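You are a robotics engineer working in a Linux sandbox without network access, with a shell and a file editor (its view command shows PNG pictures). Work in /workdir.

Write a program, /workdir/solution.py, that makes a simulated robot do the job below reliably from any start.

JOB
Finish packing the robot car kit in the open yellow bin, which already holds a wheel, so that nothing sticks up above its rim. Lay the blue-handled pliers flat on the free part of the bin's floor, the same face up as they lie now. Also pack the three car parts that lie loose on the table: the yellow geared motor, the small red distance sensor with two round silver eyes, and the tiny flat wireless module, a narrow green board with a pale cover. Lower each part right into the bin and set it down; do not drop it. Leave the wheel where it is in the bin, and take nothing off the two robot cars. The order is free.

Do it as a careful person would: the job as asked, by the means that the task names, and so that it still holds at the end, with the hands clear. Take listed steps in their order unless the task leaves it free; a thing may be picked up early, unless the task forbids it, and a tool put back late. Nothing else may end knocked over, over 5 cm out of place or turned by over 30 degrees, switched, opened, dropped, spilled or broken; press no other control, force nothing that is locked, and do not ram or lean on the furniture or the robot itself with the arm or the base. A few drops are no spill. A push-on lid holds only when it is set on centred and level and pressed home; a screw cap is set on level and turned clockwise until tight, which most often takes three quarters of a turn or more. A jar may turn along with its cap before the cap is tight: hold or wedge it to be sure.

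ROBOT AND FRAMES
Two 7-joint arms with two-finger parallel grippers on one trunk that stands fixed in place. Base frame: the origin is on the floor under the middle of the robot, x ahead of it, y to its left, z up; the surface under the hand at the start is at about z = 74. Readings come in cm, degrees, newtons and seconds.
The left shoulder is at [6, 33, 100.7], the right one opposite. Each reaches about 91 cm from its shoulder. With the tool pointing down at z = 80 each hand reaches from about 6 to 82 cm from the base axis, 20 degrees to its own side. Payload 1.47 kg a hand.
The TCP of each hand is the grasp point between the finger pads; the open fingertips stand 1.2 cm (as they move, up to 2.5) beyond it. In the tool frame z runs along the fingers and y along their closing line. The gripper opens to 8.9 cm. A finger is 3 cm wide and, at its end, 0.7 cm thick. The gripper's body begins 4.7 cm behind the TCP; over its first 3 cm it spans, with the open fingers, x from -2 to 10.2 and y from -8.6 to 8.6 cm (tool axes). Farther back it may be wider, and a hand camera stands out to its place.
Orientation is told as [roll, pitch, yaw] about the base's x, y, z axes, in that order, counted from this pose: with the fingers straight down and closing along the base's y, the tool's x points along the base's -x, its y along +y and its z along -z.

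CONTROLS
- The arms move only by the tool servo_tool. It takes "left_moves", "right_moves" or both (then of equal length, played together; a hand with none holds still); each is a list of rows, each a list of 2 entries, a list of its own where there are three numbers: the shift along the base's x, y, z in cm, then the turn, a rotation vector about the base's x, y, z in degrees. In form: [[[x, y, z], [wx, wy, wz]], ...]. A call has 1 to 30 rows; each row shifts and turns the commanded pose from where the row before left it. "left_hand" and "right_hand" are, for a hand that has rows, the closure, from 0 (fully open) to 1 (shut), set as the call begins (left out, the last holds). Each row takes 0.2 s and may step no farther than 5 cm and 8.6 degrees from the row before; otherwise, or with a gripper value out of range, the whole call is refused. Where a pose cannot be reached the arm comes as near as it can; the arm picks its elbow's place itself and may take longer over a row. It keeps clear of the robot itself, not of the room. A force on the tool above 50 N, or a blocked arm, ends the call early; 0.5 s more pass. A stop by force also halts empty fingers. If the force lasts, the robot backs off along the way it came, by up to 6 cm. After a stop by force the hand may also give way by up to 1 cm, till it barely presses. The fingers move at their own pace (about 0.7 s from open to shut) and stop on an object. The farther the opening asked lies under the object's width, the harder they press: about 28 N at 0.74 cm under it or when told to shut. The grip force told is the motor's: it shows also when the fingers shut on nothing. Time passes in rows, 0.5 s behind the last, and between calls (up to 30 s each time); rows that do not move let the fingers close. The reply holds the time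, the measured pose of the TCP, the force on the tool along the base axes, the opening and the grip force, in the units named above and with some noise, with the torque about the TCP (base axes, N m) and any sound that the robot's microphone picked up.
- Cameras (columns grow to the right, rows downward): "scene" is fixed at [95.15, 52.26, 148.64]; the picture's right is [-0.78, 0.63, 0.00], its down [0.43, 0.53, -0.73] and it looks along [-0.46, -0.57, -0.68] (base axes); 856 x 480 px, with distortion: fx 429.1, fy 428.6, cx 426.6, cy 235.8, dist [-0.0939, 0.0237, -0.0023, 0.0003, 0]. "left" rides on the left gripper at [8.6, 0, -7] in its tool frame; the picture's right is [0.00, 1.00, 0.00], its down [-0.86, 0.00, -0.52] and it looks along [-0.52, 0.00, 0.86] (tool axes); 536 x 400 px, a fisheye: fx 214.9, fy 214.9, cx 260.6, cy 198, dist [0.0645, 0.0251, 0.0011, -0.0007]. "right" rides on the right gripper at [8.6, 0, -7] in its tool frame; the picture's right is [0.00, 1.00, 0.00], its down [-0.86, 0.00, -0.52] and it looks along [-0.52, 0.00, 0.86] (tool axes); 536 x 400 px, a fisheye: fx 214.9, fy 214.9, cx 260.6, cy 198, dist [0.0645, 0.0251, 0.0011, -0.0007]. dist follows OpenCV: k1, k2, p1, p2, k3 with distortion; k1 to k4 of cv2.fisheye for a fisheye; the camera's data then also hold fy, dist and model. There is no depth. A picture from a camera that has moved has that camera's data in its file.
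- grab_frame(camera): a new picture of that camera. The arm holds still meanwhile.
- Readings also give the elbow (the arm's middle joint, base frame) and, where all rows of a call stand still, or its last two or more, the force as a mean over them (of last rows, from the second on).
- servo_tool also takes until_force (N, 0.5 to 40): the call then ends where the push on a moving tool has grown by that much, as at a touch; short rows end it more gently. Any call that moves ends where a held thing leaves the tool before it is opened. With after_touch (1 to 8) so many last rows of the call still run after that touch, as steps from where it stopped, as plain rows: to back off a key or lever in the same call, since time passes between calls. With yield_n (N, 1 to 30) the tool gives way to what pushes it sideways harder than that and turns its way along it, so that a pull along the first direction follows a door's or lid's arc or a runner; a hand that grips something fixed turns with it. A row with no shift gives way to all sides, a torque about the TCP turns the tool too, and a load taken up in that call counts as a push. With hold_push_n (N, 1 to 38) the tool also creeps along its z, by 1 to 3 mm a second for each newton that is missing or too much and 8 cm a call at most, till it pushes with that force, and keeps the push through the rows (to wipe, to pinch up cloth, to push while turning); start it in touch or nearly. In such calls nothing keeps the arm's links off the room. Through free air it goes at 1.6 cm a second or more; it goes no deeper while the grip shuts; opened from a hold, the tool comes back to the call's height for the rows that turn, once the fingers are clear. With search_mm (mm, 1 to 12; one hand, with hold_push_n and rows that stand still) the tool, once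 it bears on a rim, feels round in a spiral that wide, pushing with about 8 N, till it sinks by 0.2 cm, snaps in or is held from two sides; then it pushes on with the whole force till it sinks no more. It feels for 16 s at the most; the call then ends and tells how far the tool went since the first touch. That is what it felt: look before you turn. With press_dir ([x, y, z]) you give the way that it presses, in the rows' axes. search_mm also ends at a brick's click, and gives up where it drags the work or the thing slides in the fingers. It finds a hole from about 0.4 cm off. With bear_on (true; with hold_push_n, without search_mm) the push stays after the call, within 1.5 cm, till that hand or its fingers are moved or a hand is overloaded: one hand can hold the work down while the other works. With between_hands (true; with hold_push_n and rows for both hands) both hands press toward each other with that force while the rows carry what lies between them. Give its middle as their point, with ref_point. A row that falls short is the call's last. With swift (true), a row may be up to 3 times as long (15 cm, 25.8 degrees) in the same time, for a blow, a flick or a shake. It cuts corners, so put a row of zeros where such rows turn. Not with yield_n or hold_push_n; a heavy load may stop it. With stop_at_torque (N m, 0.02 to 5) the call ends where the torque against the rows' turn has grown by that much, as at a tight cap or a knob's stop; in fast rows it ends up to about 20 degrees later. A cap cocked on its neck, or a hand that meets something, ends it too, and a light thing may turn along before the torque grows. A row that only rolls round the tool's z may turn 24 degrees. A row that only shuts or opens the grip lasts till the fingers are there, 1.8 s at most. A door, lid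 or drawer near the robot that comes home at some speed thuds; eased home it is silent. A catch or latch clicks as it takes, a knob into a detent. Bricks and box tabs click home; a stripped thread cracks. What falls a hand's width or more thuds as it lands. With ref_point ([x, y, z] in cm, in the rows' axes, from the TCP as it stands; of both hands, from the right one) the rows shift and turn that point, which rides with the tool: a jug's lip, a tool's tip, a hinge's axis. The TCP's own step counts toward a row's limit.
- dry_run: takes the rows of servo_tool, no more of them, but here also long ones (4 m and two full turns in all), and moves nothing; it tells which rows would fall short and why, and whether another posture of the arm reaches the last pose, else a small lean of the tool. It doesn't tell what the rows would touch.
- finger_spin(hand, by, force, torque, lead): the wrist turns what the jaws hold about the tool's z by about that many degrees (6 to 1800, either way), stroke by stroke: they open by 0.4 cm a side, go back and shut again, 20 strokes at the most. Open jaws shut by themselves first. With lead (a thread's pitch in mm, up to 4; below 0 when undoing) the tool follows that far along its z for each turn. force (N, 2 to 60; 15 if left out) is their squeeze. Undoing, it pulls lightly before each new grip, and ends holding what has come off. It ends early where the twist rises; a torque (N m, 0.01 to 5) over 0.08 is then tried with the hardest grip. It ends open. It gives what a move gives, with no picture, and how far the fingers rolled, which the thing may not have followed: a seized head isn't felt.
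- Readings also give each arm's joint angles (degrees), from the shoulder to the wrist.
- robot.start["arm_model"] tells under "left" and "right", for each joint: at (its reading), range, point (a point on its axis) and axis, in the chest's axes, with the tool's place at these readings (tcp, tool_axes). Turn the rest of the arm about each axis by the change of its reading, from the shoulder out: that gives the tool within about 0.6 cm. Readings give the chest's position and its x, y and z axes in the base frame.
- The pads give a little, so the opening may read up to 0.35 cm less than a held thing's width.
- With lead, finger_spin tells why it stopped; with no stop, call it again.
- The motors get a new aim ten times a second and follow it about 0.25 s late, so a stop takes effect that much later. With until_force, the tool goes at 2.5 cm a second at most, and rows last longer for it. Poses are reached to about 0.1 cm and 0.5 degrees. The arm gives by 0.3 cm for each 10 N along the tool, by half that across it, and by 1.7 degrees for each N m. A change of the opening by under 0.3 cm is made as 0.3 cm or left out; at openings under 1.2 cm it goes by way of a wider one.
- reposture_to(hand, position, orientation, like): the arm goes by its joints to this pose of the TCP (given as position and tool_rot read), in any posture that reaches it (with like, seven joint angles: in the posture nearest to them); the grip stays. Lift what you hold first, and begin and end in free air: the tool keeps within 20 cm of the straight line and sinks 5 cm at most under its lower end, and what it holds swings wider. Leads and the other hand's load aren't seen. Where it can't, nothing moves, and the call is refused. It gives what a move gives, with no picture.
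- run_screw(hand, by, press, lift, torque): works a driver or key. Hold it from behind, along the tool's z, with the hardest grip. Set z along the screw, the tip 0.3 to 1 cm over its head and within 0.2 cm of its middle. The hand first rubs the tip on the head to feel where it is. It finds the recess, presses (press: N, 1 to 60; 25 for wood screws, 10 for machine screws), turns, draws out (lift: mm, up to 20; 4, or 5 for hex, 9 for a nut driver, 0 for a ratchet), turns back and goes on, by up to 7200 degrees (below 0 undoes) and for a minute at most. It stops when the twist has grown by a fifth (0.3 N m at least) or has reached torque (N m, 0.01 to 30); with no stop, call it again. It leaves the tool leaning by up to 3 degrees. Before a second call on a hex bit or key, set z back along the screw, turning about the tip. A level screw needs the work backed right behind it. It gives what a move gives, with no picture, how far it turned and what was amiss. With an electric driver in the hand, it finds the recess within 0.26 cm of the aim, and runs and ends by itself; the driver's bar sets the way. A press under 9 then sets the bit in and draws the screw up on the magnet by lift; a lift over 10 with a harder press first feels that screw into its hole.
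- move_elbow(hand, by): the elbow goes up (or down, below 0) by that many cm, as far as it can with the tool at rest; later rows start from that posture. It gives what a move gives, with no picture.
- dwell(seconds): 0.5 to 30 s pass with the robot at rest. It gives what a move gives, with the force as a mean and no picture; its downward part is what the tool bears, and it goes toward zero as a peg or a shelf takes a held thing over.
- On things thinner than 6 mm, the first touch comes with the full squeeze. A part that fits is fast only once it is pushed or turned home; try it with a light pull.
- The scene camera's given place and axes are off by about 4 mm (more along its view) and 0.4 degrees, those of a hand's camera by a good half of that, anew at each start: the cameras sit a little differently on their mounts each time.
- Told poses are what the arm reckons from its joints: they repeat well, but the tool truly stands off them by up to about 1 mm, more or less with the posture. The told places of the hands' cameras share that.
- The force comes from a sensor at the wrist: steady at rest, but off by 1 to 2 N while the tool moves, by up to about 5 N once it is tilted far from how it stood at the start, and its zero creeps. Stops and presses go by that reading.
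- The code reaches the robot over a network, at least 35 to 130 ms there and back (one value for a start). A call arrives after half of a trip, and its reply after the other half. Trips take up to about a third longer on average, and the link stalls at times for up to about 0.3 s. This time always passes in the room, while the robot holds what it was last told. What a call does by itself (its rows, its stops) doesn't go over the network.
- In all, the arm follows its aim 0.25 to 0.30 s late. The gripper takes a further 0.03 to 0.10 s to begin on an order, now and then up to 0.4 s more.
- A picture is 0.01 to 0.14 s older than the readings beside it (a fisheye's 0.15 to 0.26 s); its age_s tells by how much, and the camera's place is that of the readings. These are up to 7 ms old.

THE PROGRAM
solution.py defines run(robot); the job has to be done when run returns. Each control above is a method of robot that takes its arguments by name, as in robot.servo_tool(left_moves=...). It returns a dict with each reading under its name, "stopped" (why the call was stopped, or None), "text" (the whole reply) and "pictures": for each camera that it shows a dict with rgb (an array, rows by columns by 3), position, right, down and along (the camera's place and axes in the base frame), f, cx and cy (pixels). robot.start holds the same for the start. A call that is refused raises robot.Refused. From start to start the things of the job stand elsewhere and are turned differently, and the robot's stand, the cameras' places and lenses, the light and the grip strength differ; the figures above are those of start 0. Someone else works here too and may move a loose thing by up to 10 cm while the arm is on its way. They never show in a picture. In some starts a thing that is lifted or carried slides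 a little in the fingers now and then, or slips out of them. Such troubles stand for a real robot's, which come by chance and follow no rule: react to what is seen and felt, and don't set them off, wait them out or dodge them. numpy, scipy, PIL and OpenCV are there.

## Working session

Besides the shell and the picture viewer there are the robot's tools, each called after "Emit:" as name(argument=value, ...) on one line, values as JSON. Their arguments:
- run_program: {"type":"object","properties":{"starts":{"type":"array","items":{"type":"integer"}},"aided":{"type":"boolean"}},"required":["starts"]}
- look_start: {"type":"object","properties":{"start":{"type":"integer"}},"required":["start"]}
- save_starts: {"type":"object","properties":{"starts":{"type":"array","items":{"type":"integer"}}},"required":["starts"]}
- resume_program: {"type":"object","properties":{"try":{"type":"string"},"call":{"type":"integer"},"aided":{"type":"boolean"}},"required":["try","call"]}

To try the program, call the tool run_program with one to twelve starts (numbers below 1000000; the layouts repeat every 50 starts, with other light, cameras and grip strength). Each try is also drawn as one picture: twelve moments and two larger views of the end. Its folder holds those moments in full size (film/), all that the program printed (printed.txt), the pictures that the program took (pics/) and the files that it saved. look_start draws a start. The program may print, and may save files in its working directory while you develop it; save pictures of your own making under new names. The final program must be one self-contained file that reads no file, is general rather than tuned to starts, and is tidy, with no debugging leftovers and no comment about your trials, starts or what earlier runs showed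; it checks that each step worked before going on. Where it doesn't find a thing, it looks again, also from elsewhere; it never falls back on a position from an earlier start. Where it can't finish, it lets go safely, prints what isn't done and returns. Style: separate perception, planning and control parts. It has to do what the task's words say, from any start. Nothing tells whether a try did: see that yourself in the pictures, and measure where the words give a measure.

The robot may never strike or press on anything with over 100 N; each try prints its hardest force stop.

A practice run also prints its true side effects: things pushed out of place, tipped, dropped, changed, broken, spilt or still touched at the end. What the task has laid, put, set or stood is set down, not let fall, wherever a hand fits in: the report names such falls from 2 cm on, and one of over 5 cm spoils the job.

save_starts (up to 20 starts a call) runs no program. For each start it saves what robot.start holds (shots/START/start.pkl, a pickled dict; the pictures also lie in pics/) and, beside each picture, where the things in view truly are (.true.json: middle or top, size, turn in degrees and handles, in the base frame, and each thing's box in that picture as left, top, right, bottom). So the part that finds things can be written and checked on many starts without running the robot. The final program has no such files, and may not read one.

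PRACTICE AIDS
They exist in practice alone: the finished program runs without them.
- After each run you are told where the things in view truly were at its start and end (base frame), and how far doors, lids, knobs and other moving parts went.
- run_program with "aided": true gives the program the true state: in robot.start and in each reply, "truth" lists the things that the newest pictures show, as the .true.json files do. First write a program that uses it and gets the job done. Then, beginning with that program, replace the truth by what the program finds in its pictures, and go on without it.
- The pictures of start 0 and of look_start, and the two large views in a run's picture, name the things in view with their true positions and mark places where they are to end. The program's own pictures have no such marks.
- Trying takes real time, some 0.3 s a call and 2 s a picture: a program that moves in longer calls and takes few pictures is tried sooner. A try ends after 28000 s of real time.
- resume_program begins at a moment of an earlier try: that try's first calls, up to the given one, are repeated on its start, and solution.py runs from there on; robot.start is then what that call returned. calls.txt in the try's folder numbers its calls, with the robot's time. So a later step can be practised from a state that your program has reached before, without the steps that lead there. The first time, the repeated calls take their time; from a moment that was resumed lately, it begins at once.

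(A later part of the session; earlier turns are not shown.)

```bash
cd /workdir && sed -n 1,330p src/g_plan.py
```

```text
# ======================================================================================================
# Planning
# ======================================================================================================

SAFE_Z = TABLE_Z + 26.0
STAND_OFF = 7.0
TIP_GAP = 0.1
LAST_DESCENT = 0.6
RELEASE_PLAY = 0.6
ARM_RADIUS = 6.0
REGRASP_COST = 2.0
LEVELS = (FLOOR_HEIGHT, 1.1, 2.2, 3.1)
CRADLE_ROLL = 22.0
NARROW_OPENING = 1.5
LEAST_ROOM = 0.25
EASY_REACHES = (58.0, 48.0)


def lowest(pose, points):
    return pose.apply(points)[:, 2].min()


def at_height(pose, points, height):
    """The pose raised or lowered so that the lowest of the points is at that height."""
    return pose.shifted(UP * (height - lowest(pose, points)))


def blend(start, end, spacing, extra_yaw=0.0):
    """Poses from start (left out) to end along a straight line, with the tool's angles changing evenly."""
    first = tool_angles(start.axes)
    change = wrap(tool_angles(end.axes) - first) + [extra_yaw, 0, 0]
    count = int(np.ceil(max(np.linalg.norm(end.position - start.position) / spacing, np.abs(change).sum() / 8.0, 1)))
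    return [Pose(start.position + share * (end.position - start.position), tool_axes(*(first + share * change)))
            for share in np.arange(1, count + 1) / count]


def through(poses, spacing=3.0):
    return [pose for start, end in zip(poses, poses[1:]) if not alike(start, end, 0.05, 0.3)
            for pose in blend(start, end, spacing)]


def clearance(obstacles, poses, points):
    return float(obstacles(np.array([pose.apply(points) for pose in poses])).min())


def reaches(kinematics, obstacles, pose):
    """Whether the arm gets to the pose with its forearm clear of everything."""
    joints = kinematics.solve(pose)
    if joints is None:
        return False
    links = polyline(kinematics.forward(joints)[1][3:], 4.0)
    return links[:, 2].min() > TABLE_Z + ARM_RADIUS + 1 and obstacles(links).min() > ARM_RADIUS


def way_up(kinematics, obstacles, pose, points, height):
    """A pose at that height which a straight, clear line from the given pose leads to, or None."""
    top = at_height(pose, points, max(height, lowest(pose, points)))
    home = bearing(kinematics.shoulder - pose.position)
    back = -pose.axes[:, 2] * (top.position[2] - pose.position[2]) / max(-pose.axes[2, 2], 0.3) * [1, 1, 0]
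    shifts = [0 * back, 0.5 * back, back]
    shifts += [pull * heading(home + side) for pull in (2.5, 5, 10, 16, 24) for side in (0, 40, -40)]
    rooms = {}
    for share, enough in ((1.0, 1.5), (0.6, 0.7)):
        needed = np.clip(share * clearance(obstacles, [pose], points) - 0.3, 0.05, enough)
        for number, end in enumerate(map(top.shifted, shifts)):
            if number not in rooms:
                rooms[number] = clearance(obstacles, blend(pose, end, 1.5), points)
            if rooms[number] > needed:
                if reaches(kinematics, obstacles, end):
                    return end
                rooms[number] = -np.inf
    return None


def viewpoint(kinematics, mount, place, tilts, height=SAFE_Z):
    """A pose with the hand that high and its camera over the place, or as near to it as the arm reaches."""
    outward = bearing(place - kinematics.shoulder)
    for pull, tilt in itertools.product((0, 3, 6, 9, 12, -4, -8), tilts):
        axes = tool_axes(outward + 180, tilt)
        pose = Pose(place - pull * heading(outward) - axes @ mount.position, axes)
        pose = at_height(pose, hand_points(FULL_OPENING), height)
        if kinematics.solve(pose.shifted(heading(outward))) is not None and kinematics.solve(pose) is not None:
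            return pose
    return None


def low_viewpoint(kinematics, mount, obstacles, place):
    """A slanting pose as low over the place as there is room for, with a pose high above that leads to it; or None."""
    points = hand_points(NARROW_OPENING)
    for height in (4.0, 7.0, 11.0, 16.0):
        pose = viewpoint(kinematics, mount, place, (45,), TABLE_Z + height)
        if pose is not None and clearance(obstacles, [pose], points) > 2.0 and reaches(kinematics, obstacles, pose):
            entry = way_up(kinematics, obstacles, pose, points, SAFE_Z)
            if entry is not None:
                return entry, pose
    return None


@dataclass
class Load:
    """A thing in the fingers: its pose in the tool frame, and its own axis that pointed up as it lay."""
    kind: Kind
    site: Site
    held: Pose
    width: float
    up: np.ndarray

    @property
    def points(self):
        return np.vstack([hand_points(round(self.width, 1)), self.held.apply(self.kind.points(0.9))])

    def sighting(self, tool):
        return Sighting(self.kind, tool @ self.held, 0.0)

    def free_side_rise(self, tool):
        return np.degrees(np.arcsin((tool.axes @ self.held.axes @ self.site.free_side)[2]))

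    def cradled(self, tool, rise=CRADLE_ROLL):
        """The tool rolled so that gravity draws the pliers shut."""
        if self.site.free_side is None:
            return tool
        length = np.cross(tool.axes @ self.held.axes @ self.site.free_side, UP)
        roll = length / np.linalg.norm(length) * (rise - self.free_side_rise(tool))
        return Pose(tool.position, Rotation.from_rotvec(roll, degrees=True).as_matrix() @ tool.axes)


@dataclass
class Grasp:
    """A way to pinch a thing: at which site, from which side and how the tool is turned there."""
    kind: Kind
    site: Site
    flip: int
    skew: float
    tilt: float
    lean: float
    play: float

    @property
    def opening(self):
        skew, height = np.radians(abs(self.skew)), np.ptp(self.kind.points(20.0)[:, 2]) + 0.2
        pad_length = min(3.0, 2 * height / max(abs(np.sin(np.radians(2 * self.tilt))), 0.01))
        return min(self.site.width / np.cos(skew) + pad_length * np.tan(skew) + 2 * self.play, FULL_OPENING)

    def tool_pose(self, thing):
        """Fingertips just above the surface, with the low part of the pads about the site."""
        corners = thing.apply(self.kind.points(20.0))
        axes = tool_axes(bearing(thing.axes @ self.site.across) + 90 * self.flip + self.skew, self.tilt, self.lean)
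        tip = tip_reach(self.site.width)
        pad = lattice(steps(-1.5, 1.5, 0.25), [0], steps(tip - 3, tip, 0.1)) @ axes.T
        middle = pad[pad[:, 2] - pad[:, 2].min() < np.ptp(corners[:, 2]) - 0.2].mean(0)
        tips = lattice([-1.5, 1.5], np.array([-1, 1]) * (self.opening / 2 + 0.7), [tip])
        return at_height(Pose(thing.apply(self.site.point) - middle, axes), tips, corners[:, 2].min() + TIP_GAP)

    def load(self, thing):
        """How the thing sits in the fingers once the pads have squared it up."""
        local = self.tool_pose(thing).inverse() @ thing
        point, across = local.apply(self.site.point), local.axes @ self.site.across
        if self.kind is not PLIERS:
            axes = Rotation.align_vectors([[0, np.sign(across[1]), 0]], [across])[0].as_matrix() @ local.axes
            local = Pose(point - axes @ self.site.point, axes)
        up = np.eye(3)[np.argmax(np.abs(thing.axes[2]))]
        up = up * np.sign(thing.axes[2] @ up)
        return Load(self.kind, self.site, local.shifted([0, -point[1], 0]), self.site.width, up)

    def approach(self, thing):
        """The tool's poses along its fingers, from the stand-off down to where its last, vertical descent begins."""
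        low = self.tool_pose(thing).shifted(UP * LAST_DESCENT)
        return [low.shifted(-low.axes[:, 2] * back) for back in steps(STAND_OFF, 0.0, 1.2)]

    def same_way(self, other):
        return self.site is other.site and self.flip == other.flip and abs(self.tilt - other.tilt) < 15

    def awkwardness(self):
        return (self.site.cost + (self.tilt / 25) ** 2 * 0.5 + abs(self.skew) / 20 + abs(self.lean) / 30
                + 0.6 * (1.0 - self.play) * (self.kind is not PLIERS))


def grasp_choices(kind, thing):
    """All ways to pinch a thing. Pads that meet it much aslant would squeeze it out."""
    for site in kind.sites:
        slant = np.degrees(np.arcsin(np.clip((thing.axes @ site.across)[2], -1, 1)))
        lengthwise = site.width > 3
        skews = (0,) if kind is PLIERS else (0, -10, 10, -18, 18) if lengthwise else (0, -15, 15, -30, 30, -42, 42)
        tilts = (0, -10, 10, -20, 20, -30, 30, 40, 48, 55, 61)
        leans = (0,) if kind is MODULE or lengthwise else (0, -10, 10, -20, 20)
        plays = (0.55,) if kind is PLIERS else (1.0, 0.5)
        for flip, skew, tilt, lean, play in itertools.product((1, -1), skews, tilts, leans, plays):
            if abs(slant + flip * lean) < 28 and not (skew and lean):
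                yield Grasp(kind, site, flip, skew, tilt, lean, play)


def grasp_room(grasp, thing, obstacles):
    """The least clearance of the hand on its way down to the grasp."""
    pose = grasp.tool_pose(thing)
    if lowest(pose, BODY_POINTS) < TABLE_Z + 0.8:
        return -1.0
    return clearance(obstacles, grasp.approach(thing) + [pose], hand_points(round(grasp.opening, 1)))


def crowding(room):
    return 2.4 * max(0.0, 1.2 - room) ** 2 + 0.25 * max(0.0, 3.0 - room)


class FloorPlan:
    """Finds where in the bin, and with the hand turned how, a held thing can be set down from above."""
    CELL = 0.25
    LOW = np.array([-24.0, -28.0, 0.0])
    HIGH = np.array([24.0, 28.0, 14.0])

    def __init__(self, scene, kind, slack=0.0):
        self.kind, self.slack = kind, slack
        axes = [steps(low, high, self.CELL) for low, high in zip(self.LOW, self.HIGH)]
        places = lattice(axes[0], axes[1], [0]).reshape(len(axes[0]), -1, 3)
        fixed, packed = scene.prisms(places, kind)
        values = np.minimum(prism_distances(fixed, axes[2]), 1.6 * prism_distances(packed, axes[2]))
        self.values, self.strides = values.ravel(), np.array(values.strides) // values.itemsize
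        self.mirror = np.array([1.0 if scene.wheel[0] >= 0 else -1.0, 1.0])
        self.last = all(other is kind or other in scene.packed for other in KINDS)
        self.shuffle = np.random.default_rng(0).permutation
        self.hand_spots = {}
        self.spots = lattice(steps(-6, 6, 0.25), steps(-10, 9, 0.25), [0])

    def cells(self, points):
        return np.round((points - self.LOW) / self.CELL).astype(int)

    def narrow(self, points, spots, room):
        """Those of the spots where points about the TCP stay clear, and by how much."""
        cells = self.shuffle(self.cells(points[points[:, 2] < self.HIGH[2]]) @ self.strides)
        shifts = np.round(spots / self.CELL).astype(int) @ self.strides
        for group in np.split(cells, [12, 48, 160]):
            if len(group) and len(spots):
                room = np.minimum(room, self.values[shifts[:, None] + group].min(1))
                clear = room > 0.3 - 0.2 * self.slack
                spots, shifts, room = spots[clear], shifts[clear], room[clear]
        return spots, room

    def room_for_hand(self, opening, tilt, lean, level):
        """For each yaw that fits at all: its rotation, the spots and the clearance at each."""
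        key = (opening, tilt, lean, level)
        if key not in self.hand_spots:
            hand = hand_points(opening)
            points = at_height(Pose(np.zeros(3), tool_axes(0, tilt, lean)), hand, level).apply(hand)
            fits = [(rotation, *self.narrow(points @ rotation.T, self.spots, np.inf))
                    for rotation in map(turn, range(0, 360, 10))]
            self.hand_spots[key] = [fit for fit in fits if len(fit[1])]
        return self.hand_spots[key]

    def hindrance(self, points, spots):
        """For each spot, how much a thing with these points about it is in the way of those still to come."""
        if self.last:
            return 0.0
        points, spots = points[:, :2] * self.mirror, spots[:, :2] * self.mirror
        middle = (points.min(0) + points.max(0)) / 2
        if self.kind is PLIERS:
            return 0.7 * np.maximum(0, spots[:, 0] + points[points[:, 1] < middle[1], 0].max() - self.kind.slot[0])
        return np.abs(spots + middle - self.kind.slot) @ [0.3, 0.5]

    def options(self, load, level):
        """Tool poses at touch-down in the bin's frame with their costs, cheapest first."""
        thing, corners = load.held.apply(self.kind.points(0.9)), load.held.apply(self.kind.points(20.0))
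        opening = round(min(load.width + RELEASE_PLAY, FULL_OPENING), 1)
        points, up = np.vstack([thing, hand_points(opening)]), load.held.axes @ load.up
        underside = corners - np.outer(corners @ up - (corners @ up).min(), up)
        found = []
        for tilt, lean in itertools.product(range(-20, 41, 5), range(-25, 26, 5)):
            pose = at_height(Pose(np.zeros(3), tool_axes(0, tilt, lean)), points, level)
            fall = pose.apply(underside)[:, 2].max() - level
            if fall > 1.5 + 0.3 * self.slack or (pose.axes @ up)[2] < np.cos(np.radians(22 + 4 * self.slack)):
                continue
            if load.site.free_side and load.free_side_rise(pose) < 8.0 - 2.0 * self.slack:
                continue
            for rotation, spots, room in self.room_for_hand(opening, tilt, lean, level):
                turned = Pose(np.zeros(3), rotation) @ pose
                spots, room = self.narrow(turned.apply(thing), spots, room)
                if len(spots):
                    costs = (5.0 * np.maximum(0, 0.85 - room) ** 2 + 0.25 * np.maximum(0, 1.5 - room) + 0.4 * fall ** 2
                             + self.hindrance(turned.apply(corners), spots))
                    found.append((float(costs.min()), turned.shifted(spots[np.argmin(costs)])))
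        return sorted(found, key=lambda item: item[0])


def over_bin(pose, points):
    return at_height(pose, points, TABLE_Z + RIM_HEIGHT + 2.5)


def first_reachable(kinematics, obstacles, bin_pose, options, points):
    for cost, pose in options[:40]:
        if all(reaches(kinematics, obstacles, step) for step in (bin_pose @ pose, over_bin(bin_pose @ pose, points))):
            return cost, pose
    return np.inf, None


@dataclass
class Plan:
    """Which hand takes a thing and how; without a target in the bin it first brings it out into the open."""
    hand: str
    grasp: Grasp
    entry: Pose
    target: Pose
    level: float
    cost: float
    strain: float


def clear_grasps(grasps, thing, obstacles, shunned):
    """Those of the grasps that leave the hand room, with their costs, cheapest first."""
    queue = [(grasp.awkwardness() + 1.5 * sum(map(grasp.same_way, shunned)), number, False, grasp)
             for number, grasp in enumerate(grasps)]
    heapq.heapify(queue)
    while queue:
        cost, number, checked, grasp = heapq.heappop(queue)
        if checked:
            yield cost, grasp
        elif (room := grasp_room(grasp, thing, obstacles)) > LEAST_ROOM:
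            heapq.heappush(queue, (cost + crowding(room), number, True, grasp))


def way_in(kinematics, obstacles, grasp, thing):
    """The high pose from which an arm comes down to a grasp, or None if it cannot get there and lift the thing."""
    tool, stand_off, load = grasp.tool_pose(thing), grasp.approach(thing)[0], grasp.load(thing)
    outward = heading(bearing(thing.position - kinematics.shoulder))
    if not all(reaches(kinematics, obstacles, pose) for pose in (tool.shifted(outward), stand_off)):
        return None
    if way_up(kinematics, obstacles, lift_off(obstacles, load, tool), load.points, SAFE_Z) is None:
        return None
    return way_up(kinematics, obstacles, stand_off, hand_points(round(grasp.opening, 1)), SAFE_Z)


def plain_set_down(floor, thing):
```

```bash
cd /workdir && sed -n 330,640p src/g_plan.py; sed -n 345,364p src/h_control.py
```

```text
def plain_set_down(floor, thing):
    """The level in the bin (its floor, if there is room) and the cost of setting down from a plain grasp."""
    grasps = [grasp for grasp in grasp_choices(floor.kind, thing)
              if grasp.awkwardness() < 0.1 and grasp.tilt >= 0]
    for level in LEVELS:
        costs = [cost for grasp in grasps for cost, _ in floor.options(grasp.load(thing), level)[:1]]
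        if costs:
            return level, min(costs)
    return FLOOR_HEIGHT, 5.0


def plan_pick(scene, sighting, arms, last_hand, shunned):
    """The cheapest clear and reachable grasp, counting what it leaves for setting the thing down."""
    kind, thing = sighting.kind, sighting.pose
    obstacles, floor = scene.obstacle_field(kind), FloorPlan(scene, kind)
    level, plain_cost = plain_set_down(floor, thing)
    best, options = None, {}
    for cost, grasp in clear_grasps(grasp_choices(kind, thing), thing, obstacles, shunned):
        if best is not None and (cost + plain_cost - 0.9 >= best.cost or len(options) >= 60):
            break
        key = (id(grasp.site), grasp.flip, grasp.tilt, grasp.lean)
        if key in options:
            continue
        load = grasp.load(thing)
        for hand, kinematics in arms.items():
            entry = way_in(kinematics, obstacles, grasp, thing)
            if entry is None:
                continue
            if key not in options:
                options[key] = floor.options(load, level)
            place_cost, target = first_reachable(kinematics, obstacles, scene.bin_pose, options[key], load.points)
            if place_cost > plain_cost + REGRASP_COST:
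                place_cost, target = plain_cost + REGRASP_COST, None
            stretch = np.linalg.norm((thing.position - kinematics.shoulder)[:2])
            total = cost + place_cost + 0.005 * stretch + 0.05 * (hand != last_hand)
            if best is None or total < best.cost:
                best = Plan(hand, grasp, entry, target, level, total, cost)
    return best


def plan_set_down(scene, kinematics, load, tool, level, shunned):
    """The best tool pose at touch-down in the bin's frame, rather one that turns the tool little, or None."""
    def bother(pose):
        return angle_between(pose.axes, axes) / 200 + sum(alike(pose, other, 2.0, 40.0) for other in shunned)

    axes = (scene.bin_pose.inverse() @ tool).axes
    options = [(cost + bother(pose), pose) for cost, pose in FloorPlan(scene, load.kind, 1.0).options(load, level)]
    options.sort(key=lambda item: item[0])
    return first_reachable(kinematics, scene.obstacle_field(), scene.bin_pose, options, load.points)[1]


def lift_off(obstacles, load, tool):
    """Where to lift a load first: straight up or, where there is more room that way, back along the fingers."""
    def tightness(end):
        return sum(np.maximum(0, 1.5 - obstacles(pose.apply(load.points))).sum() for pose in blend(tool, end, 1.0))

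    ends = [tool.shifted(5.0 * (1 - share) * UP - share * STAND_OFF * tool.axes[:, 2]) for share in (0.0, 0.5, 1.0)]
    return min(ends, key=tightness)


def crossings(shoulder, load, start, end):
    """Ways between two poses at one height: direct, or turning the upright tool at either end or within easy reach."""
    def upright(place, pose):
        tool = load.cradled(Pose(place, tool_axes(tool_angles(pose.axes)[0])))
        return at_height(tool, load.points, lowest(start, load.points))

    outward = heading(bearing((start.position + end.position) / 2 - shoulder))
    hubs = [end.position, start.position] + [shoulder + reach * outward for reach in EASY_REACHES]
    legs = [(load.cradled(start), load.cradled(end)), (start, load.cradled(end))]
    legs += [(upright(place, start), upright(place, end)) for place in hubs]
    for first, last in legs:
        short = wrap(tool_angles(last.axes)[0] - tool_angles(first.axes)[0])
        for extra_yaw in (0.0, -360.0 * np.sign(short)):
            yield through([start, first]) + blend(first, last, 3.0, extra_yaw) + through([last, end])


def plan_carry(scene, kinematics, load, tool, joints, goal):
    """Closely spaced poses on the lowest clear way to the goal, rather one with room for a load that sags; or None."""
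    obstacles, points = scene.obstacle_field(), load.points
    least = max(lowest(goal, points), min(lowest(tool, points), SAFE_Z))
    for needed, height in itertools.product((4.0, 1.5), steps(least, max(least, SAFE_Z), 3.0)):
        start, end = (way_up(kinematics, obstacles, pose, points, height) for pose in (tool, goal))
        if start is None or end is None:
            continue
        for crossing in crossings(kinematics.shoulder, load, start, end):
            poses = through([tool, start]) + crossing + through([end, goal])
            if clearance(obstacles, crossing, points) > needed and kinematics.tracks(joints, poses):
                return poses
    return None


def headroom(obstacles):
    """How far each place on the table lies outside (or inside) the obstacles; a hand needs more room higher up."""
    room = np.minimum(obstacles.values[:, :, 12:].min(2) / 1.6, obstacles.values.min(2))
    room = room - ndimage.distance_transform_edt(room <= 0, obstacles.cell)
    return Field(obstacles.origin, obstacles.cell, room[..., None])


def open_place(scene, kinematics, load, tool, next_grasp=None):
    """A pose near the tool's, and turned like it, that sets the load down in the open with room for the next grasp."""
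    obstacles, clutter, points = scene.obstacle_field(), scene.clutter, load.points
    tool = load.cradled(tool, 10.0)
    thing = (tool @ load.held).position
    margin = ndimage.distance_transform_edt(clutter.table) * clutter.CELL
    room = np.minimum(headroom(obstacles).values[..., 0], margin)[::3, ::3].ravel()
    places = lattice(clutter.axes[0][::3], clutter.axes[1][::3], [thing[2]])
    stretch = np.linalg.norm((places - kinematics.shoulder)[:, :2], axis=1)
    costs = (np.maximum(0, 6.5 - room) ** 2 + 0.1 * np.linalg.norm(places - thing, axis=1)
             + 0.5 * np.maximum(0, stretch - 66) + 0.5 * np.maximum(0, 40 - stretch))
    for index in np.argsort(costs)[:300]:
        pose = at_height(tool.shifted(places[index] - thing), points, TABLE_Z)
        if (room[index] > 3 and clearance(obstacles, [pose], points) > 1.5 and reaches(kinematics, obstacles, pose)
                and (next_grasp is None or grasp_room(next_grasp, pose @ load.held, obstacles) > 2.0)):
            return pose
    return None


@dataclass
class Stroke:
    """A move of the pliers' jaws that rakes a thing out from under the clutter's edge.

    The jaws go in along their length on a course, from `run_up` before the thing, and at the end draw back by
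    `run_out`. Each kind of stroke gives the thing's `track` and the `pliers_poses`.
    """
    thing: Sighting
    course: float
    length: int
    run_up: float = field(default=0.0, init=False)
    run_out: float = field(default=0.0, init=False)

    def tool_poses(self, load):
        return [pose @ load.held.inverse() for pose in self.pliers_poses(self.ROLL * load.site.free_side[1])]

    def same_way(self, other):
        return (type(self) is type(other) and abs(self.course - other.course) < 20
                and alike(self.thing.pose, other.thing.pose, 2.5, ANY_ANGLE))


@dataclass
class Sweep(Stroke):
    """The jaws go in beside the thing and push it across, swinging like a wiper.

    They meet it at `contact` ahead of the pliers' middle.
    """
    side: int
    contact: float
    swing: float

    GAP = 1.55
    PITCH = 8.0
    ROLL = 8.0
    CLEAR_BEHIND = -3.0

    def frames(self):
        """Level frames on the table under the jaws while they go across, a centimetre apart."""
        pose, across = self.thing.pose, self.side * heading(self.course + 90)
        beside = (pose.apply(self.thing.kind.points(20.0)) @ across).max() - pose.position @ across + self.GAP
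        frames = [flat_pose(*(pose.position + beside * across)[:2], self.course)]
        for course in self.course - self.side * self.swing * np.linspace(0, 1, self.length + 1)[1:]:
            frames.append(Pose(frames[-1].position + heading(course - 90 * self.side), turn(course)))
        return frames

    def track(self):
        return [frame @ self.frames[0].inverse() @ self.thing.pose for frame in self.frames]

    def pliers_poses(self, roll=0.0):
        first, last = self.frames[0], self.frames[-1]
        aside = last.shifted(self.side * last.axes[:, 1])
        going = [first.shifted(-back * first.axes[:, 0]) for back in steps(self.run_up, 0, 1.0)[:-1]] + self.frames
        leaving = [aside.shifted(-back * last.axes[:, 0]) for back in steps(0, self.run_out, 1.5)]
        axes = turn(0, self.PITCH, roll)
        offset = at_height(Pose(-self.contact * axes[:, 0], axes), PLIERS.points(20.0), 0.0)
        return [frame @ offset for frame in going + leaving]

    def awkwardness(self):
        return 2.0 * (self.contact - 5.2) + 0.01 * self.swing


@dataclass
class Pull(Stroke):
    """The jaws go in over a flat thing and dip behind it; their sloping underside draws it back by its far edge."""
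    pitch: float

    NOD = 6.0
    NOD_POINT = np.array([-4.5, 0.0, 0.0])
    ROLL = 14.0
    CLEAR_BEHIND = -5.0

    def track(self):
        return [self.thing.pose.shifted(-back * heading(self.course)) for back in range(self.length + 1)]

    def pliers_poses(self, roll=0.0):
        def drawn_back(pose, distances):
            return [pose.shifted(-distance * along) for distance in distances]

        thing, along = self.thing.pose, heading(self.course)
        offsets = self.thing.kind.points(0.3) @ thing.axes.T @ turn(self.course)
        behind = offsets[np.abs(offsets[:, 1]) < 0.6, 0].max() + 0.4 + 0.3 / np.tan(np.radians(self.pitch))
        corners, axes = PLIERS.points(20.0), turn(self.course, self.pitch, roll)
        middle = thing.position + behind * along - corners[:, 0].max() * axes[:, 0]
        dipped = at_height(Pose(middle, axes), corners, TABLE_Z)
        axes = turn(self.course, self.pitch - self.NOD, roll)
        raised = Pose(dipped.apply(self.NOD_POINT) - axes @ self.NOD_POINT, axes)
        going = drawn_back(dipped, [self.run_up]) + drawn_back(raised, steps(self.run_up, 0, 1.0))
        pulling = drawn_back(dipped, range(self.length + 1))
        return going + pulling + drawn_back(raised, self.length + steps(0, self.run_out, 1.5))

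    def awkwardness(self):
        return 0.1 * (18 - self.pitch)


def stroke_choices(sighting):
    for course, length, side in itertools.product(range(-90, 91, 10), (6, 9, 12, 15), (1, -1)):
        for contact, swing in itertools.product((5.2, 6.2), (0, 20, 40, 60)):
            if swing <= 5 * length:
                yield Sweep(sighting, course, length, side, contact, swing)
    if sighting.pose.apply(sighting.kind.points(20.0))[:, 2].max() < TABLE_Z + 0.8:
        for course, length, pitch in itertools.product(range(-90, 91, 5), (9, 12, 15, 18), (13, 18)):
            yield Pull(sighting, course, length, pitch)


def way_out(obstacles, pliers):
    """How far the pliers have to draw back along their length until their front half is free to rise, or None."""
    points, along = PLIERS.points(1.0), heading(bearing(pliers.axes[:, 0]))
    raised = np.vstack([pliers.apply(points[points[:, 0] > -3]) + UP * height for height in steps(0, 6, 1.5)])
    return next((back for back in range(6, 20) if obstacles(raised - back * along).min() > 1.5), None)


def intrusion(obstacles, room, poses, points):
    """About how much room that may be taken (in cubic cm) the points go through.

    It counts the more, the deeper it lies in the clutter, and the higher: close to the table it is mostly mere shade.
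    """
    swept = np.vstack([pose.apply(points) for pose in poses])
    cells = 0.5 * np.unique(np.round(swept[obstacles(swept) < LEAST_ROOM] / 0.5), axis=0)
    if not len(cells):
        return 0.0
    weights = 0.5 + (np.minimum(room(cells), 0) / 4) ** 4 + 6.0 * np.clip(cells[:, 2] - TABLE_Z - 1.5, 0, 1)
    return weights.sum() / 8


def rated_strokes(scene, sighting, tried):
    """Strokes with their costs, cheapest first: they keep out of the clutter and leave the thing in the open."""
    obstacles = scene.obstacle_field(sighting.kind, PLIERS)
    room, points = headroom(obstacles), PLIERS.points()
    rated = []
    for stroke in stroke_choices(sighting):
        rooms = room(np.array([pose.position for pose in stroke.track]))
        if rooms[-1] < max(rooms[0], 0) + 1.0:
            continue
        pliers = stroke.pliers_poses()
        stroke.run_up, stroke.run_out = way_out(obstacles, pliers[0]), way_out(obstacles, pliers[-1])
        if stroke.run_up is None or stroke.run_out is None:
            continue
        pliers = stroke.pliers_poses()
        if clearance(obstacles, pliers[::2], points[points[:, 0] < stroke.CLEAR_BEHIND]) > LEAST_ROOM:
            cost = (0.1 * intrusion(obstacles, room, pliers, points)
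                    + 0.2 * intrusion(obstacles, room, stroke.track, sighting.kind.points())
                    + 1.5 * (rooms[0] - rooms.min()) + 0.2 * max(0.0, 6.0 - rooms[-1]) ** 2
                    + stroke.awkwardness() + 0.1 * stroke.length + 0.15 * stroke.track[-1].position[0]
                    + 8.0 * sum(map(stroke.same_way, tried)))
            rated.append((cost, stroke))
    return sorted(rated, key=lambda item: item[0])


def rake_picks(scene, arms, shunned):
    """Picks of the pliers far back on a handle. Those without an entry have no room where the pliers lie now."""
    pliers, obstacles = scene.loose[PLIERS].pose, scene.obstacle_field(PLIERS)
    grasps = [grasp for grasp in grasp_choices(PLIERS, pliers)
              if grasp.site.point[0] < -3 and not grasp.lean and grasp.tilt < 50]
    costs = {id(grasp): cost for cost, grasp in clear_grasps(grasps, pliers, obstacles, shunned)}
    for grasp, (hand, kinematics) in itertools.product(grasps, arms.items()):
        entry = way_in(kinematics, obstacles, grasp, pliers) if id(grasp) in costs else None
        cost = costs[id(grasp)] if entry else grasp.awkwardness() + 2 * REGRASP_COST
        yield Plan(hand, grasp, entry, None, FLOOR_HEIGHT, cost, cost)


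def plan_rake(scene, sighting, arms, shunned, tried):
    """A pick of the pliers and a stroke to make with them, or two Nones.

    As a last resort the hand may graze the clutter's fringe.
    """
    obstacles = scene.obstacle_field(sighting.kind, PLIERS)
    picks = [(pick, pick.grasp.load(scene.loose[PLIERS].pose)) for pick in rake_picks(scene, arms, shunned)]
    best, least, depths = (None, None), np.inf, headroom(obstacles)
    for (stroke_cost, stroke), (pick, load) in itertools.product(rated_strokes(scene, sighting, tried), picks):
        if stroke_cost + pick.cost >= least:
            continue
        kinematics, tools, hand = arms[pick.hand], stroke.tool_poses(load), hand_points(round(load.width, 1))
        room = clearance(obstacles, tools, hand)
        graze = intrusion(obstacles, depths, tools, hand) if room < LEAST_ROOM else 0.0
        cost = stroke_cost + pick.cost + 2 * crowding(room) + 15 * (room < 0.7) + 0.2 * graze
        if (graze < 35 and cost < least and all(reaches(kinematics, obstacles, tool) for tool in tools[::4])
                and kinematics.tracks(kinematics.solve(tools[0]), tools)
                and all(way_up(kinematics, obstacles, tool.shifted(UP * 2), load.points, SAFE_Z)
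                        for tool in (tools[0], tools[-1]))):
            best, least = (pick, stroke), cost
    return best
        """A function that tells how far the clutter about a place has been pushed since the start."""
        robot = self.team.link.robot
        watch = Watch(robot.start["pictures"]["scene"], self.scene, place)
        return lambda: watch.shift(robot.grab_frame(camera="scene")["pictures"]["scene"])

    @staticmethod
    def look_at_load(arm):
        """A view of the held thing, and where that should be. Pliers that hang open would catch on things."""
        view, carried, free_side = arm.look(), arm.load.sighting(arm.pose), arm.load.site.free_side
        if free_side and gapes(view, carried.pose, free_side[1]):
            raise Setback("they have swung open")
        return view, carried

    def measure_load(self, arm):
        """Correct the place of the held thing in the fingers from a picture over the table."""
        view, carried = self.look_at_load(arm)
        found = self.matchers[carried.kind].refine([view], carried.pose)
        if found.score > self.SEEN:
            arm.load = replace(arm.load, held=arm.pose.inverse() @ found.pose)
```

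```bash
cd /workdir && cat src/d_match.py; cat dev/hooks.py; cat dev/l.sh dev/lg.sh dev/ed.py
```

```text
def ramp(value, low, high):
    return np.clip((value - low) / (high - low), 0.0, 1.0)


def likeness(name, colour):
    """How well colours (light, red minus green, blue minus green; logs, relative to the ground) fit a name."""
    light, red, blue = colour[..., 0], colour[..., 1], colour[..., 2]
    if name == "blue":
        return ramp(blue - red, 0.12, 0.55) * ramp(blue, 0.05, 0.2)
    if name == "yellow":
        return ramp(-blue, 0.3, 1.1) * ramp(red, 0.6, 0.4)
    if name == "red":
        return ramp(red, 0.08, 0.45) * ramp(blue, -0.45, -0.2)
    if name == "green":
        return ramp(-red, 0.04, 0.35) * ramp(blue, 0.05, -0.08) * ramp(light, 0.0, -0.3)
    grey = ramp(np.maximum(np.abs(red), np.abs(blue)), 0.45, 0.12)
    if name == "dark":
        return ramp(light, -0.1, -0.7) * (0.3 + 0.7 * grey)
    if name == "metal":
        return grey
    if name == "white":
        return grey * ramp(light, -0.2, 0.2)
    return grey * ramp(light, -0.6, -0.1)


@dataclass
class Sighting:
    """Where a thing is and how well the pictures bear that out; a score of 0 stands for a mere guess."""
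    kind: Kind
    pose: Pose
    score: float


class Matcher:
    """Finds one kind of thing on the table by laying its outline, as each camera would see it, over the pictures."""
    LEVEL = TABLE_Z
    WITNESSES = 2
    WEIGHTS = {"rim": 2.0, "halo": 0.7, "metal": 0.7}

    def __init__(self, kind):
        self.kind = kind
        self.outlines = {}

    def layers(self, view):
        return view.layers

    def fit(self, name, colour, bare):
        """How well colours, and whether they are the bare table's, suit the part of the outline with that name."""
        if name == "halo":
            return 0.12 + 0.88 * bare
        if name == "rim":
            return (1 - likeness(self.kind.mark.colour, colour)) * likeness("pale", colour)
        return likeness(name, colour) * (1 - 0.9 * bare)

    def outline(self, direction):
        """The points seen along a direction in the thing's frame, by colour, with a rim and a halo around them."""
        key = tuple(np.round(6 * direction / np.linalg.norm(direction)).astype(int))
        if key not in self.outlines:
            self.outlines[key] = self.cast(np.array(key) / np.linalg.norm(key) + [1e-4, 2e-4, 3e-4])
        return self.outlines[key]

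    def cast(self, direction):
        kind = self.kind
        first = np.array([1.0, 0, 0]) - direction * direction[0]
        first /= np.linalg.norm(first)
        plane = np.array([first, np.cross(direction, first)])
        spans = np.abs(kind.points(20.0) @ plane.T).max(0) + 1.8
        across = [steps(-span, span, kind.grain) for span in spans]
        origins = lattice(*across) @ plane
        depths = []
        for part in kind.blocks:
            start, run = part.pose.inverse().apply(origins), direction @ part.pose.axes
            ends = np.array([(-part.half - start) / run, (part.half - start) / run])
            enter, leave = ends.min(0).max(1), ends.max(0).min(1)
            depths.append(np.where(enter < leave, enter, np.inf))
        depth = np.min(depths, axis=0)
        colours = np.array([part.colour for part in kind.blocks])[np.argmin(depths, axis=0)]
        hit = np.isfinite(depth)
        missed = ~hit.reshape(len(across[0]), -1)
        apart, nearest = ndimage.distance_transform_edt(missed, kind.grain, return_indices=True)
        apart, depth = apart.ravel(), depth.reshape(apart.shape)[tuple(nearest)].ravel()
        surface = origins + depth[:, None] * direction
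        groups = {"rim": surface[~hit & (apart < 3.1 * kind.grain)],
                  "halo": surface[(apart > 1.3) & (apart < 1.7)][::3]}
        groups.update({name: surface[hit & (colours == name)] for name in sorted(set(colours[hit]))})
        return {name: points for name, points in groups.items() if len(points) > 3}

    def scores(self, view, poses, thinning=1):
        """The fit (0 to 1) of nearly alike poses in one view, and the share of the thing that is in sight."""
        groups = self.outline((poses[0].position - view.pose.position) @ poses[0].axes)
        groups = {name: points[::thinning if len(points) > 12 * thinning else 1] for name, points in groups.items()}
        points = np.vstack(list(groups.values())) @ np.array([pose.axes.T for pose in poses])
        values = sample(self.layers(view), view.pixels(points + np.array([pose.position for pose in poses])[:, None]))
        ends = np.cumsum([len(group) for group in groups.values()])
        parts = dict(zip(groups, np.split(values, ends[:-1], axis=1)))
        grey = (parts["rim"][..., 3] > 0.99) * (likeness("metal", parts["rim"]) + 0.01) + 1e-6
        ground = np.average(parts["rim"][..., 0], axis=1, weights=grey)
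        total = np.full(len(poses), 0.0 if self.kind.mark.colour in groups else -3.0)
        weights = [self.WEIGHTS.get(name, 1.0) for name in parts]
        for (name, part), weight in zip(parts.items(), weights):
            fit = self.fit(name, part[..., :3] - np.outer(ground, [1, 0, 0])[:, None], np.maximum(part[..., 3] - 1, 0))
            seen = part[..., 3] > 0.99
            total += weight * np.log(((fit * seen).sum(1) + 0.3) / (seen.sum(1) + 1.0))
        in_sight = (values[:, ends[1]:, 3] > 0.99).mean(1)
        return np.exp(total / sum(weights)) * ramp(in_sight, 0.1, 0.55), in_sight

    def seeds(self, view):
        """Where patches like the thing's mark are seen."""
        mark = self.kind.mark
        mask = (self.fit(mark.colour, self.layers(view), 0.0) > 0.45) & view.visible & (view.rays[..., 2] < -0.3)
        count, labels, stats, _ = cv2.connectedComponentsWithStats(mask.astype(np.uint8))
        if count < 2:
            return []
        places = view.ground(mask, self.LEVEL - TABLE_Z - self.kind.points(20.0)[:, 2].min())
        sizes = stats[1:, cv2.CC_STAT_AREA]
        middles = np.array([np.bincount(labels[mask], axis)[1:] for axis in places.T]).T / sizes[:, None]
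        ranges = np.linalg.norm(middles - view.pose.position, axis=1)
        areas = sizes * (ranges / view.camera.focal[0]) ** 2
        return middles[(areas > mark.area[0]) & (areas < mark.area[1]) & (ranges < 48) & (sizes > 5)]

    def guess(self, view, seed):
        """The best coarse pose in each way of lying that puts the thing's mark on the seed."""
        kind = self.kind
        shifts = lattice(*[np.array([-2.5, 0, 2.5]) * kind.grain] * 2, [0])
        found = []
        for roll in kind.rolls:
            level = kind.resting(0, 0, 0, roll, self.LEVEL)
            best = (0.0, None)
            for yaw in range(0, 360, 10 if kind is PLIERS else 20):
                axes = turn(yaw) @ level.axes
                poses = [Pose((seed - axes @ key + shift) * [1, 1, 0] + level.position, axes)
                         for key in self.kind.mark.points for shift in shifts]
                scores = self.scores(view, poses, thinning=5)[0]
                if scores.max() > best[0]:
                    best = (scores.max(), poses[int(np.argmax(scores))])
            found.append(Sighting(kind, best[1], best[0]))
        return found

    def best_views(self, views, pose):
        """The views that bear a pose out best, among those that have it in sight."""
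        rated = []
        for view in views:
            if np.linalg.norm(view.pose.position - pose.position) < 50:
                (score,), (seen,) = self.scores(view, [pose], thinning=2)
                if seen > 0.55:
                    rated.append((score * (0.7 + 0.3 * seen), view))
        return [view for _, view in sorted(rated, key=lambda item: -item[0])[:self.WITNESSES]]

    def refine(self, views, pose):
        """Shift and turn a pose on its level until it fits the views best."""
        moves = lattice([0, -1, 1], [0, -1, 1], [0, -1, 1])
        swing = np.degrees(1.5 / self.kind.points(20.0)[:, 0].max())
        for step in (0.3, 0.15, 0.07, 0.03):
            for _ in range(6):
                poses = [Pose(pose.position + [x, y, 0], turn(swing * yaw) @ pose.axes) for x, y, yaw in moves * step]
                scores = np.mean([self.scores(view, poses)[0] for view in views], axis=0)
                pose = poses[int(np.argmax(scores))]
                if np.argmax(scores) == 0:
                    break
        return Sighting(self.kind, pose, float(scores.max()))

    def search(self, views, allowed, hints=()):
        """Sightings at allowed places, best first. Hinted poses are tried even where the thing's mark does not show."""
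        guesses = [guess for view in views for seed in self.seeds(view) if allowed(seed)
                   for guess in self.guess(view, seed) if guess.score > 0.3]
        guesses += [Sighting(self.kind, pose, 1.0) for pose in hints]
        found, tried = [], []
        for guess in sorted(guesses, key=lambda item: -item.score):
            if len(tried) >= 12 + len(hints) or any(alike(guess.pose, other) for other in tried):
                continue
            tried.append(guess.pose)
            chosen = self.best_views(views, guess.pose)
            if len(chosen) >= min(len(views), self.WITNESSES - 1):
                found.append(self.refine(chosen, guess.pose))
        return sorted(found, key=lambda item: -item.score)


def gapes(view, pliers, side):
    """Whether the view shows the handle on that side of the pliers swung out about the hinge."""
    handle, swings = lattice(steps(-8, -2, 0.5), [2.0 * side], [0.4]) - HINGE, steps(-6, 30, 2)
    points = np.array([pliers.apply(HINGE + handle @ turn(swing * side)) for swing in swings])
    fits = likeness("blue", sample(view.colour, view.pixels(points))).mean(1)
    return fits.max() > 0.4 and swings[np.argmax(fits)] >= 10


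class ShadeMatcher(Matcher):
    """Suggests where the module may lie in deep shade: only its pattern of dark, pale and dark stands out there.

    Other things show that pattern too, so more views have to agree on a pose.
    """
    WITNESSES = 4

    def __init__(self):
        blocks = [replace(part, colour="pale" if part.colour == "white" else "dark") for part in MODULE.blocks]
        super().__init__(replace(MODULE, blocks=blocks, mark=Mark("dark", [(-1.35, 0, 0)], (0.4, 4.0))))

    def layers(self, view):
        return view.evenly_lit

    def hints(self, views, allowed):
        poses = [sighting.pose for sighting in self.search(views, allowed)[:4]]
        return poses + [Pose(pose.position, turn(180) @ pose.axes) for pose in poses]


class BinMatcher(Matcher):
    """Finds a thing on the bin's yellow floor. The motor's own yellow is only a little brighter and stronger."""
    LEVEL = TABLE_Z + FLOOR_HEIGHT
    WEIGHTS = {"rim": 1.5, "halo": 0.0, "yellow": 2.5}

    def layers(self, view):
        return view.evenly_lit

    def fit(self, name, colour, bare):
        """In the bin's shade all colours are weaker, and those of small parts blur into yellow."""
        light, red, blue = colour[..., 0], colour[..., 1], colour[..., 2]
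        if name == "rim":
            return ramp(-blue, 0.2, 0.5) * (ramp(-blue, 1.2, 0.9) if self.kind is MOTOR else 1)
        if name == "yellow":
            return ramp(-blue, 0.9, 1.2) * ramp(light, -0.2, 0.05)
        if name == "blue":
            return ramp(blue - red, -0.1, 0.3)
        if name == "green":
            return ramp(red, 0.08, -0.08) * ramp(blue, 0.0, -0.2)
        if name == "red":
            return ramp(red, 0.13, 0.25) * ramp(blue, -0.65, -0.4)
        if name == "dark":
            return ramp(light, 0.05, -0.3) * ramp(blue, -0.7, -0.4)
        grey = ramp(blue, -0.6, -0.3) * ramp(blue - red, 0.2, 0.05)
        return grey * ramp(light, -0.2 if name == "white" else -1.0, 0.0)



# ---------------- DEV HOOKS ----------------
import builtins as _bi, pickle as _pk, time as _tm
np.set_printoptions(precision=2, suppress=True, linewidth=170)
_T = {}
_N = [0]
_L = [None, 0]
_t0 = _tm.process_time()
def _log(*a):
    with open('log.txt', 'a') as f: _bi.print('[%3.0f|%d]' % (_L[0].readings['t'], _L[1]), *a, file=f)
def print(*a): _log('!!', *a)
_call = Link.call
def _lcall(self, control, **k):
    _L[0] = self; _L[1] += 1
    r = _call(self, control, **k)
    if r and 'as much as was asked' not in r: _log('STOP', control, r[:160])
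    return r
Link.call = _lcall
def _true(kind):
    t = _T.get(kind.name)
    if t is None: return None
    x, y = t['centre'][:2]
    if kind.name == 'pliers':
        p = np.array([x, y, 0]) + 0.78 * heading(t['yaw'] + 90); x, y = p[:2]
    return Pose(np.array([x, y, t['centre'][2]]), turn(t['yaw'] + {MOTOR: 90, SENSOR: 3, MODULE: -14}.get(kind, 0)))
def _cmp(kind, pose):
    t = _true(kind)
    return '' if t is None else 'err %s %.0f tilt %s/%.0f' % (pose.position - t.position, wrap(bearing(pose.axes[:, 0]) - bearing(t.axes[:, 0])), _T[kind.name]['tilt'], np.degrees(np.arccos(np.clip(pose.axes[2, 2], -1, 1))))
def _picture(self):
    self.call("dwell", seconds=0.5)
    r = self.link.robot.grab_frame(camera=self.name); _L[1] += 1
    if r.get('truth'): _T.clear()
    for t in r.get('truth') or []:
        if 'centre' in t: _T[t['name']] = t
    p = r['pictures'][self.name]
    ld = self.load and dict(kind=self.load.kind.name, held=(self.load.held.position, self.load.held.axes), site=self.load.site.point)
    sc = _SC[0] and dict(bin=(_SC[0].bin_pose.position, _SC[0].bin_pose.axes), packed={k.name: (v.position, v.axes) for k, v in _SC[0].packed.items()})
    _pk.dump(dict(p, hand=self.name, tool=(self.pose.position, self.pose.axes), w=self.opening, truth=r.get('truth'), stage=_STAGE[-1], load=ld, scene=sc), open('v%03d.pkl' % _N[0], 'wb')); _N[0] += 1
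    if self.load: _log('  held #%d w %.2f' % (_N[0] - 1, self.opening), _cmp(self.load.kind, self.pose @ self.load.held))
    return p, self.pose, self.opening
Arm.picture = _picture
_STAGE = ['']
_SC = [None]
def _wrap(cls, name, after=None):
    if not hasattr(cls, name): return
    f = getattr(cls, name)
    def g(self, *a, **k):
        _STAGE.append(name)
        try: r = f(self, *a, **k)
        finally: _STAGE.pop()
        if after:
            m = after(self, r, *a, **k)
            if m is not None: _log(name, m)
        return r
    setattr(cls, name, g)
def _plan(self, p, *a):
    if p is None: return None
    g = p.grasp
    return '%s %s site %s flip %d skew %d tilt %d lean %d play %.1f strain %.2f cost %.2f lvl %.1f -> %s%s' % (g.kind.name[:6], p.hand, np.array(g.site.point[:2] + (g.site.width,)), g.flip, g.skew, g.tilt, g.lean, g.play, p.strain, p.cost, p.level, 'FETCH' if p.target is None else '%s %s' % (p.target.position[:2], tool_angles(p.target.axes)), '')
def _binerr(self):
    _SC[0] = self.scene
    b = self.scene.bin_pose; t = _T.get('parts bin')
    return '%s %.1f %s' % (b.position[:2], bearing(b.axes[:, 0]), '' if t is None else 'true %s %s' % (t['centre'][:2], t['yaw']))
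def _loose(s, k): return '%.2f %s' % (s.scene.loose[k].score, s.scene.loose[k].pose.position[:2]) if k in s.scene.loose else '-'
def _packed(s, k): return _cmp(k, s.scene.bin_pose @ s.scene.packed[k]) + ' at %s' % s.scene.packed[k].position if k in s.scene.packed else 'not packed'
_wrap(Scout, 'survey', lambda s, r: _binerr(s) + ' wheel %s ' % s.scene.wheel + ' | '.join(k.name[:4] + ' ' + _loose(s, k) for k in KINDS))
_wrap(Packer, 'plan', _plan)
_locate = Scout.locate
def _loc(s, k):
    n = _N[0]; _STAGE.append('search')
    try: _locate(s, k)
    finally:
        _STAGE.pop()
        if _N[0] > n: _log('search #%d-%d' % (n, _N[0] - 1), _loose(s, k))
Scout.locate = _loc
_wrap(Scout, 'measure_load', lambda s, r, arm: _cmp(arm.load.kind, arm.pose @ arm.load.held))
_wrap(Packer, 'close_in', lambda s, r, arm, p: '#%d %.2f %s' % (_N[0] - 1, s.scene.loose[p.grasp.kind].score, _cmp(p.grasp.kind, r)))
def _pinch(s, r, arm, g, thing):
    ob = s.scene.obstacle_field(); c = clearance(ob, [arm.pose], arm.points)
    if c < 0.6: _log('!! tight lift %.2f intr %.1f' % (c, intrusion(ob, headroom(ob), through([g.tool_pose(thing), arm.pose], 0.5), arm.points)))
    return 'w %.2f held %s' % (arm.opening, arm.load.held.position)
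_wrap(Packer, 'pinch', _pinch)
_wu = way_up
def way_up(k, ob, pose, points, h):
    r = _wu(k, ob, pose, points, h)
    if r is None and _STAGE[-1] not in ('plan', '', 'search'): _log('!! no way up in', _STAGE[-1], '%.2f' % clearance(ob, [pose], points))
    return r
_wrap(Packer, 'carry', lambda s, r, arm, *a: 'w %.2f q %s elbow z %.0f' % (arm.opening, arm.reading('joint angles').round(), arm.reading('elbow')[2]))
_mob = Scout.measure_over_bin
def _mob2(s, arm):
    h = arm.load.held; _mob(s, arm); _log('measure_bin', _binerr(s))
    if arm.load.held is not h: _log('!! load corrected by', arm.load.held.position - h.position, angle_between(arm.load.held.axes, h.axes))
Scout.measure_over_bin = _mob2
_wrap(Packer, 'lower', lambda s, r, arm, pose, *a, **k: '%s early %.2f at %s %s F %s w %.2f' % (r, _Z[0] - pose.position[2], (s.scene.bin_pose.inverse() @ pose).position, tool_angles(pose.axes).round(), arm.reading('force'), arm.opening))
_wrap(Packer, 'stow')
_wrap(Scout, 'confirm', lambda s, r, k: '#%d %s %s bin %s' % (_N[0] - 1, s.scene.done(k), _packed(s, k), _binerr(s)))
_wrap(Packer, 'put_on_table', lambda *a: '')
_wrap(Packer, 'let_go', lambda *a: '')
_wrap(Packer, 'lay_ready', lambda s, r, g, c: _log('!! LAID READY', g.flip, g.tilt, c, _loose(s, PLIERS)))

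import gzip as _gz
_init = Setback.__init__
def _sinit(self, *a):
    _init(self, *a)
    if _SC[0] is not None:
        s = _SC[0]; P = lambda p: (p.position, p.axes)
        arms = _TEAM[0].arms
        d = dict(bin=P(s.bin_pose), wheel=s.wheel, solid=np.packbits(s.clutter.solid), table=s.clutter.table, loose={k.name: P(v.pose) for k, v in s.loose.items()},
                 packed={k.name: P(v) for k, v in s.packed.items()}, readings={k: v for k, v in _L[0].readings.items() if k != 'pictures'},
                 start={k: v for k, v in _L[0].robot.start.items() if k != 'pictures'},
                 loads={n: (a.load.kind.name, a.load.kind.sites.index(a.load.site), P(a.load.held), a.load.width, a.load.up) for n, a in arms.items() if a.load})
        _pk.dump(d, _gz.open('scene%03d.gz' % _L[1], 'wb'))
    _log('  setback', str(self)[:60], 'in', _STAGE[-1])
Setback.__init__ = _sinit
_TEAM = [None]
_wrap(Team, '__init__', lambda s, *a: _TEAM.__setitem__(0, s))

_Z = [0]
_servo = Arm.servo
def _sv(self, rows, **o):
    r = _servo(self, rows, **o)
    if 'until_force' in o: _Z[0] = self.pose.position[2]
    return r
Arm.servo = _sv

_S = []
_shift = Watch.shift
def _sh(self, p):
    r = _shift(self, p); _S.append(r); _L[1] += 1; return r
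Watch.shift = _sh
_rake = Packer.rake
def _wrake(self, arm, stroke):
    s = stroke; _S.clear()
    _log('!! RAKE %s u%.0f tilt %.0f %s %s from %s to %s' % (arm.name[0], arm.load.site.point[0], tool_angles(s.tool_poses(arm.load)[0].axes)[1], type(s).__name__, [v for v in vars(s).values() if isinstance(v, (int, float))], s.track[0].position[:2].round(1), s.track[-1].position[:2].round(1)))
    try: return _rake(self, arm, s)
    finally:
        _log('pushes', np.round(_S, 1)); m = max(_S + [0])
        _log('!! car moved max %.1f end %.1f' % (m, self.scout.watch(s.thing.pose.position)())); arm.picture()
Packer.rake = _wrake
#!/bin/bash
/workdir/dev/lg.sh $1 | grep -v "^  \(gear\|dist\) . w[0-9.]* s[-0-9]* t[-0-9]* l[-0-9]* st[0-9.]*$" | cut -c1-330
#!/bin/bash
# short digest of runs: lg.sh 016
for d in /workdir/runs/$1*; do echo "== $(basename $d) $(tail -1 $d/log.txt | cut -d']' -f1)]"; 
python3 - $d/log.txt <<'PY'
import sys,re
out=[]
for l in open(sys.argv[1]):
    m=re.match(r'\[ *(\d+)\|(\d+)\] +(.*)',l)
    if not m: continue
    n,t=m.group(2),m.group(3)
    if t.startswith('plan'):
        g=re.search(r'plan (\w+) (\w)\w+ site \[.* (\S+) *\] flip \S+ skew (\S+) tilt (\S+) lean (\S+) play \S+ strain (\S+) cost \S+ lvl (\S+) -> (.*)',t)
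        out.append('\n  %s %s w%s s%s t%s l%s st%s%s%s'%(g[1][:4],g[2],g[3],g[4],g[5],g[6],g[7],'' if g[8]=='0.4' else ' L'+g[8],(' FETCH' if 'FETCH' in g[9] else '')+(g[9][g[9].index(' SLIDE'):] if 'SLIDE' in g[9] else '')))
    elif t.startswith('close_in'): out.append(' c'+t.split()[1]+':'+t.split()[2])
    elif t.startswith('lower'): out.append(' low%s%s'%('' if 'True' in t else '-FAIL',t.split()[3]))
    elif t.startswith('held'):
        e=re.search(r'err \[(.*?)\] (\S+) tilt (\S+)/(\S+)',t)
        if e:
            v=[float(x) for x in e[1].split()]
            if max(map(abs,v))>.45 or abs(float(e[2]))>8: out.append(' HELD(%s)'%t[5:])
    elif t.startswith('setback'): out.append(' <%s @%s>'%(t[8:],n))
    elif t.startswith('STOP'): out.append(' STOP@%s(%s)'%(n,t[5:110]))
    elif t.startswith('search'): out.append(' '+t)
    elif t.startswith('confirm'): out.append(' ok:'+t.split()[2])
    elif t.startswith('!!') and ':' not in t: out.append(' '+t)
print(''.join(out)[1:])
PY
done
def sub(f,a,b):
    if '/' not in f: 
        import glob; f=glob.glob('/workdir/src/%s_*'%f)[0]
    s=open(f).read(); assert s.count(a)==1,(f,a[:60],s.count(a)); open(f,'w').write(s.replace(a,b))
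def between(f,a,b,new):
    """replace from a (inclusive) up to b (exclusive)"""
    if '/' not in f: 
        import glob; f=glob.glob('/workdir/src/%s_*'%f)[0]
    s=open(f).read(); assert s.count(a)==1,(f,a[:60],s.count(a)); i=s.index(a); j=len(s) if b is None else s.index(b,i+1)
    open(f,'w').write(s[:i]+new+s[j:])
```

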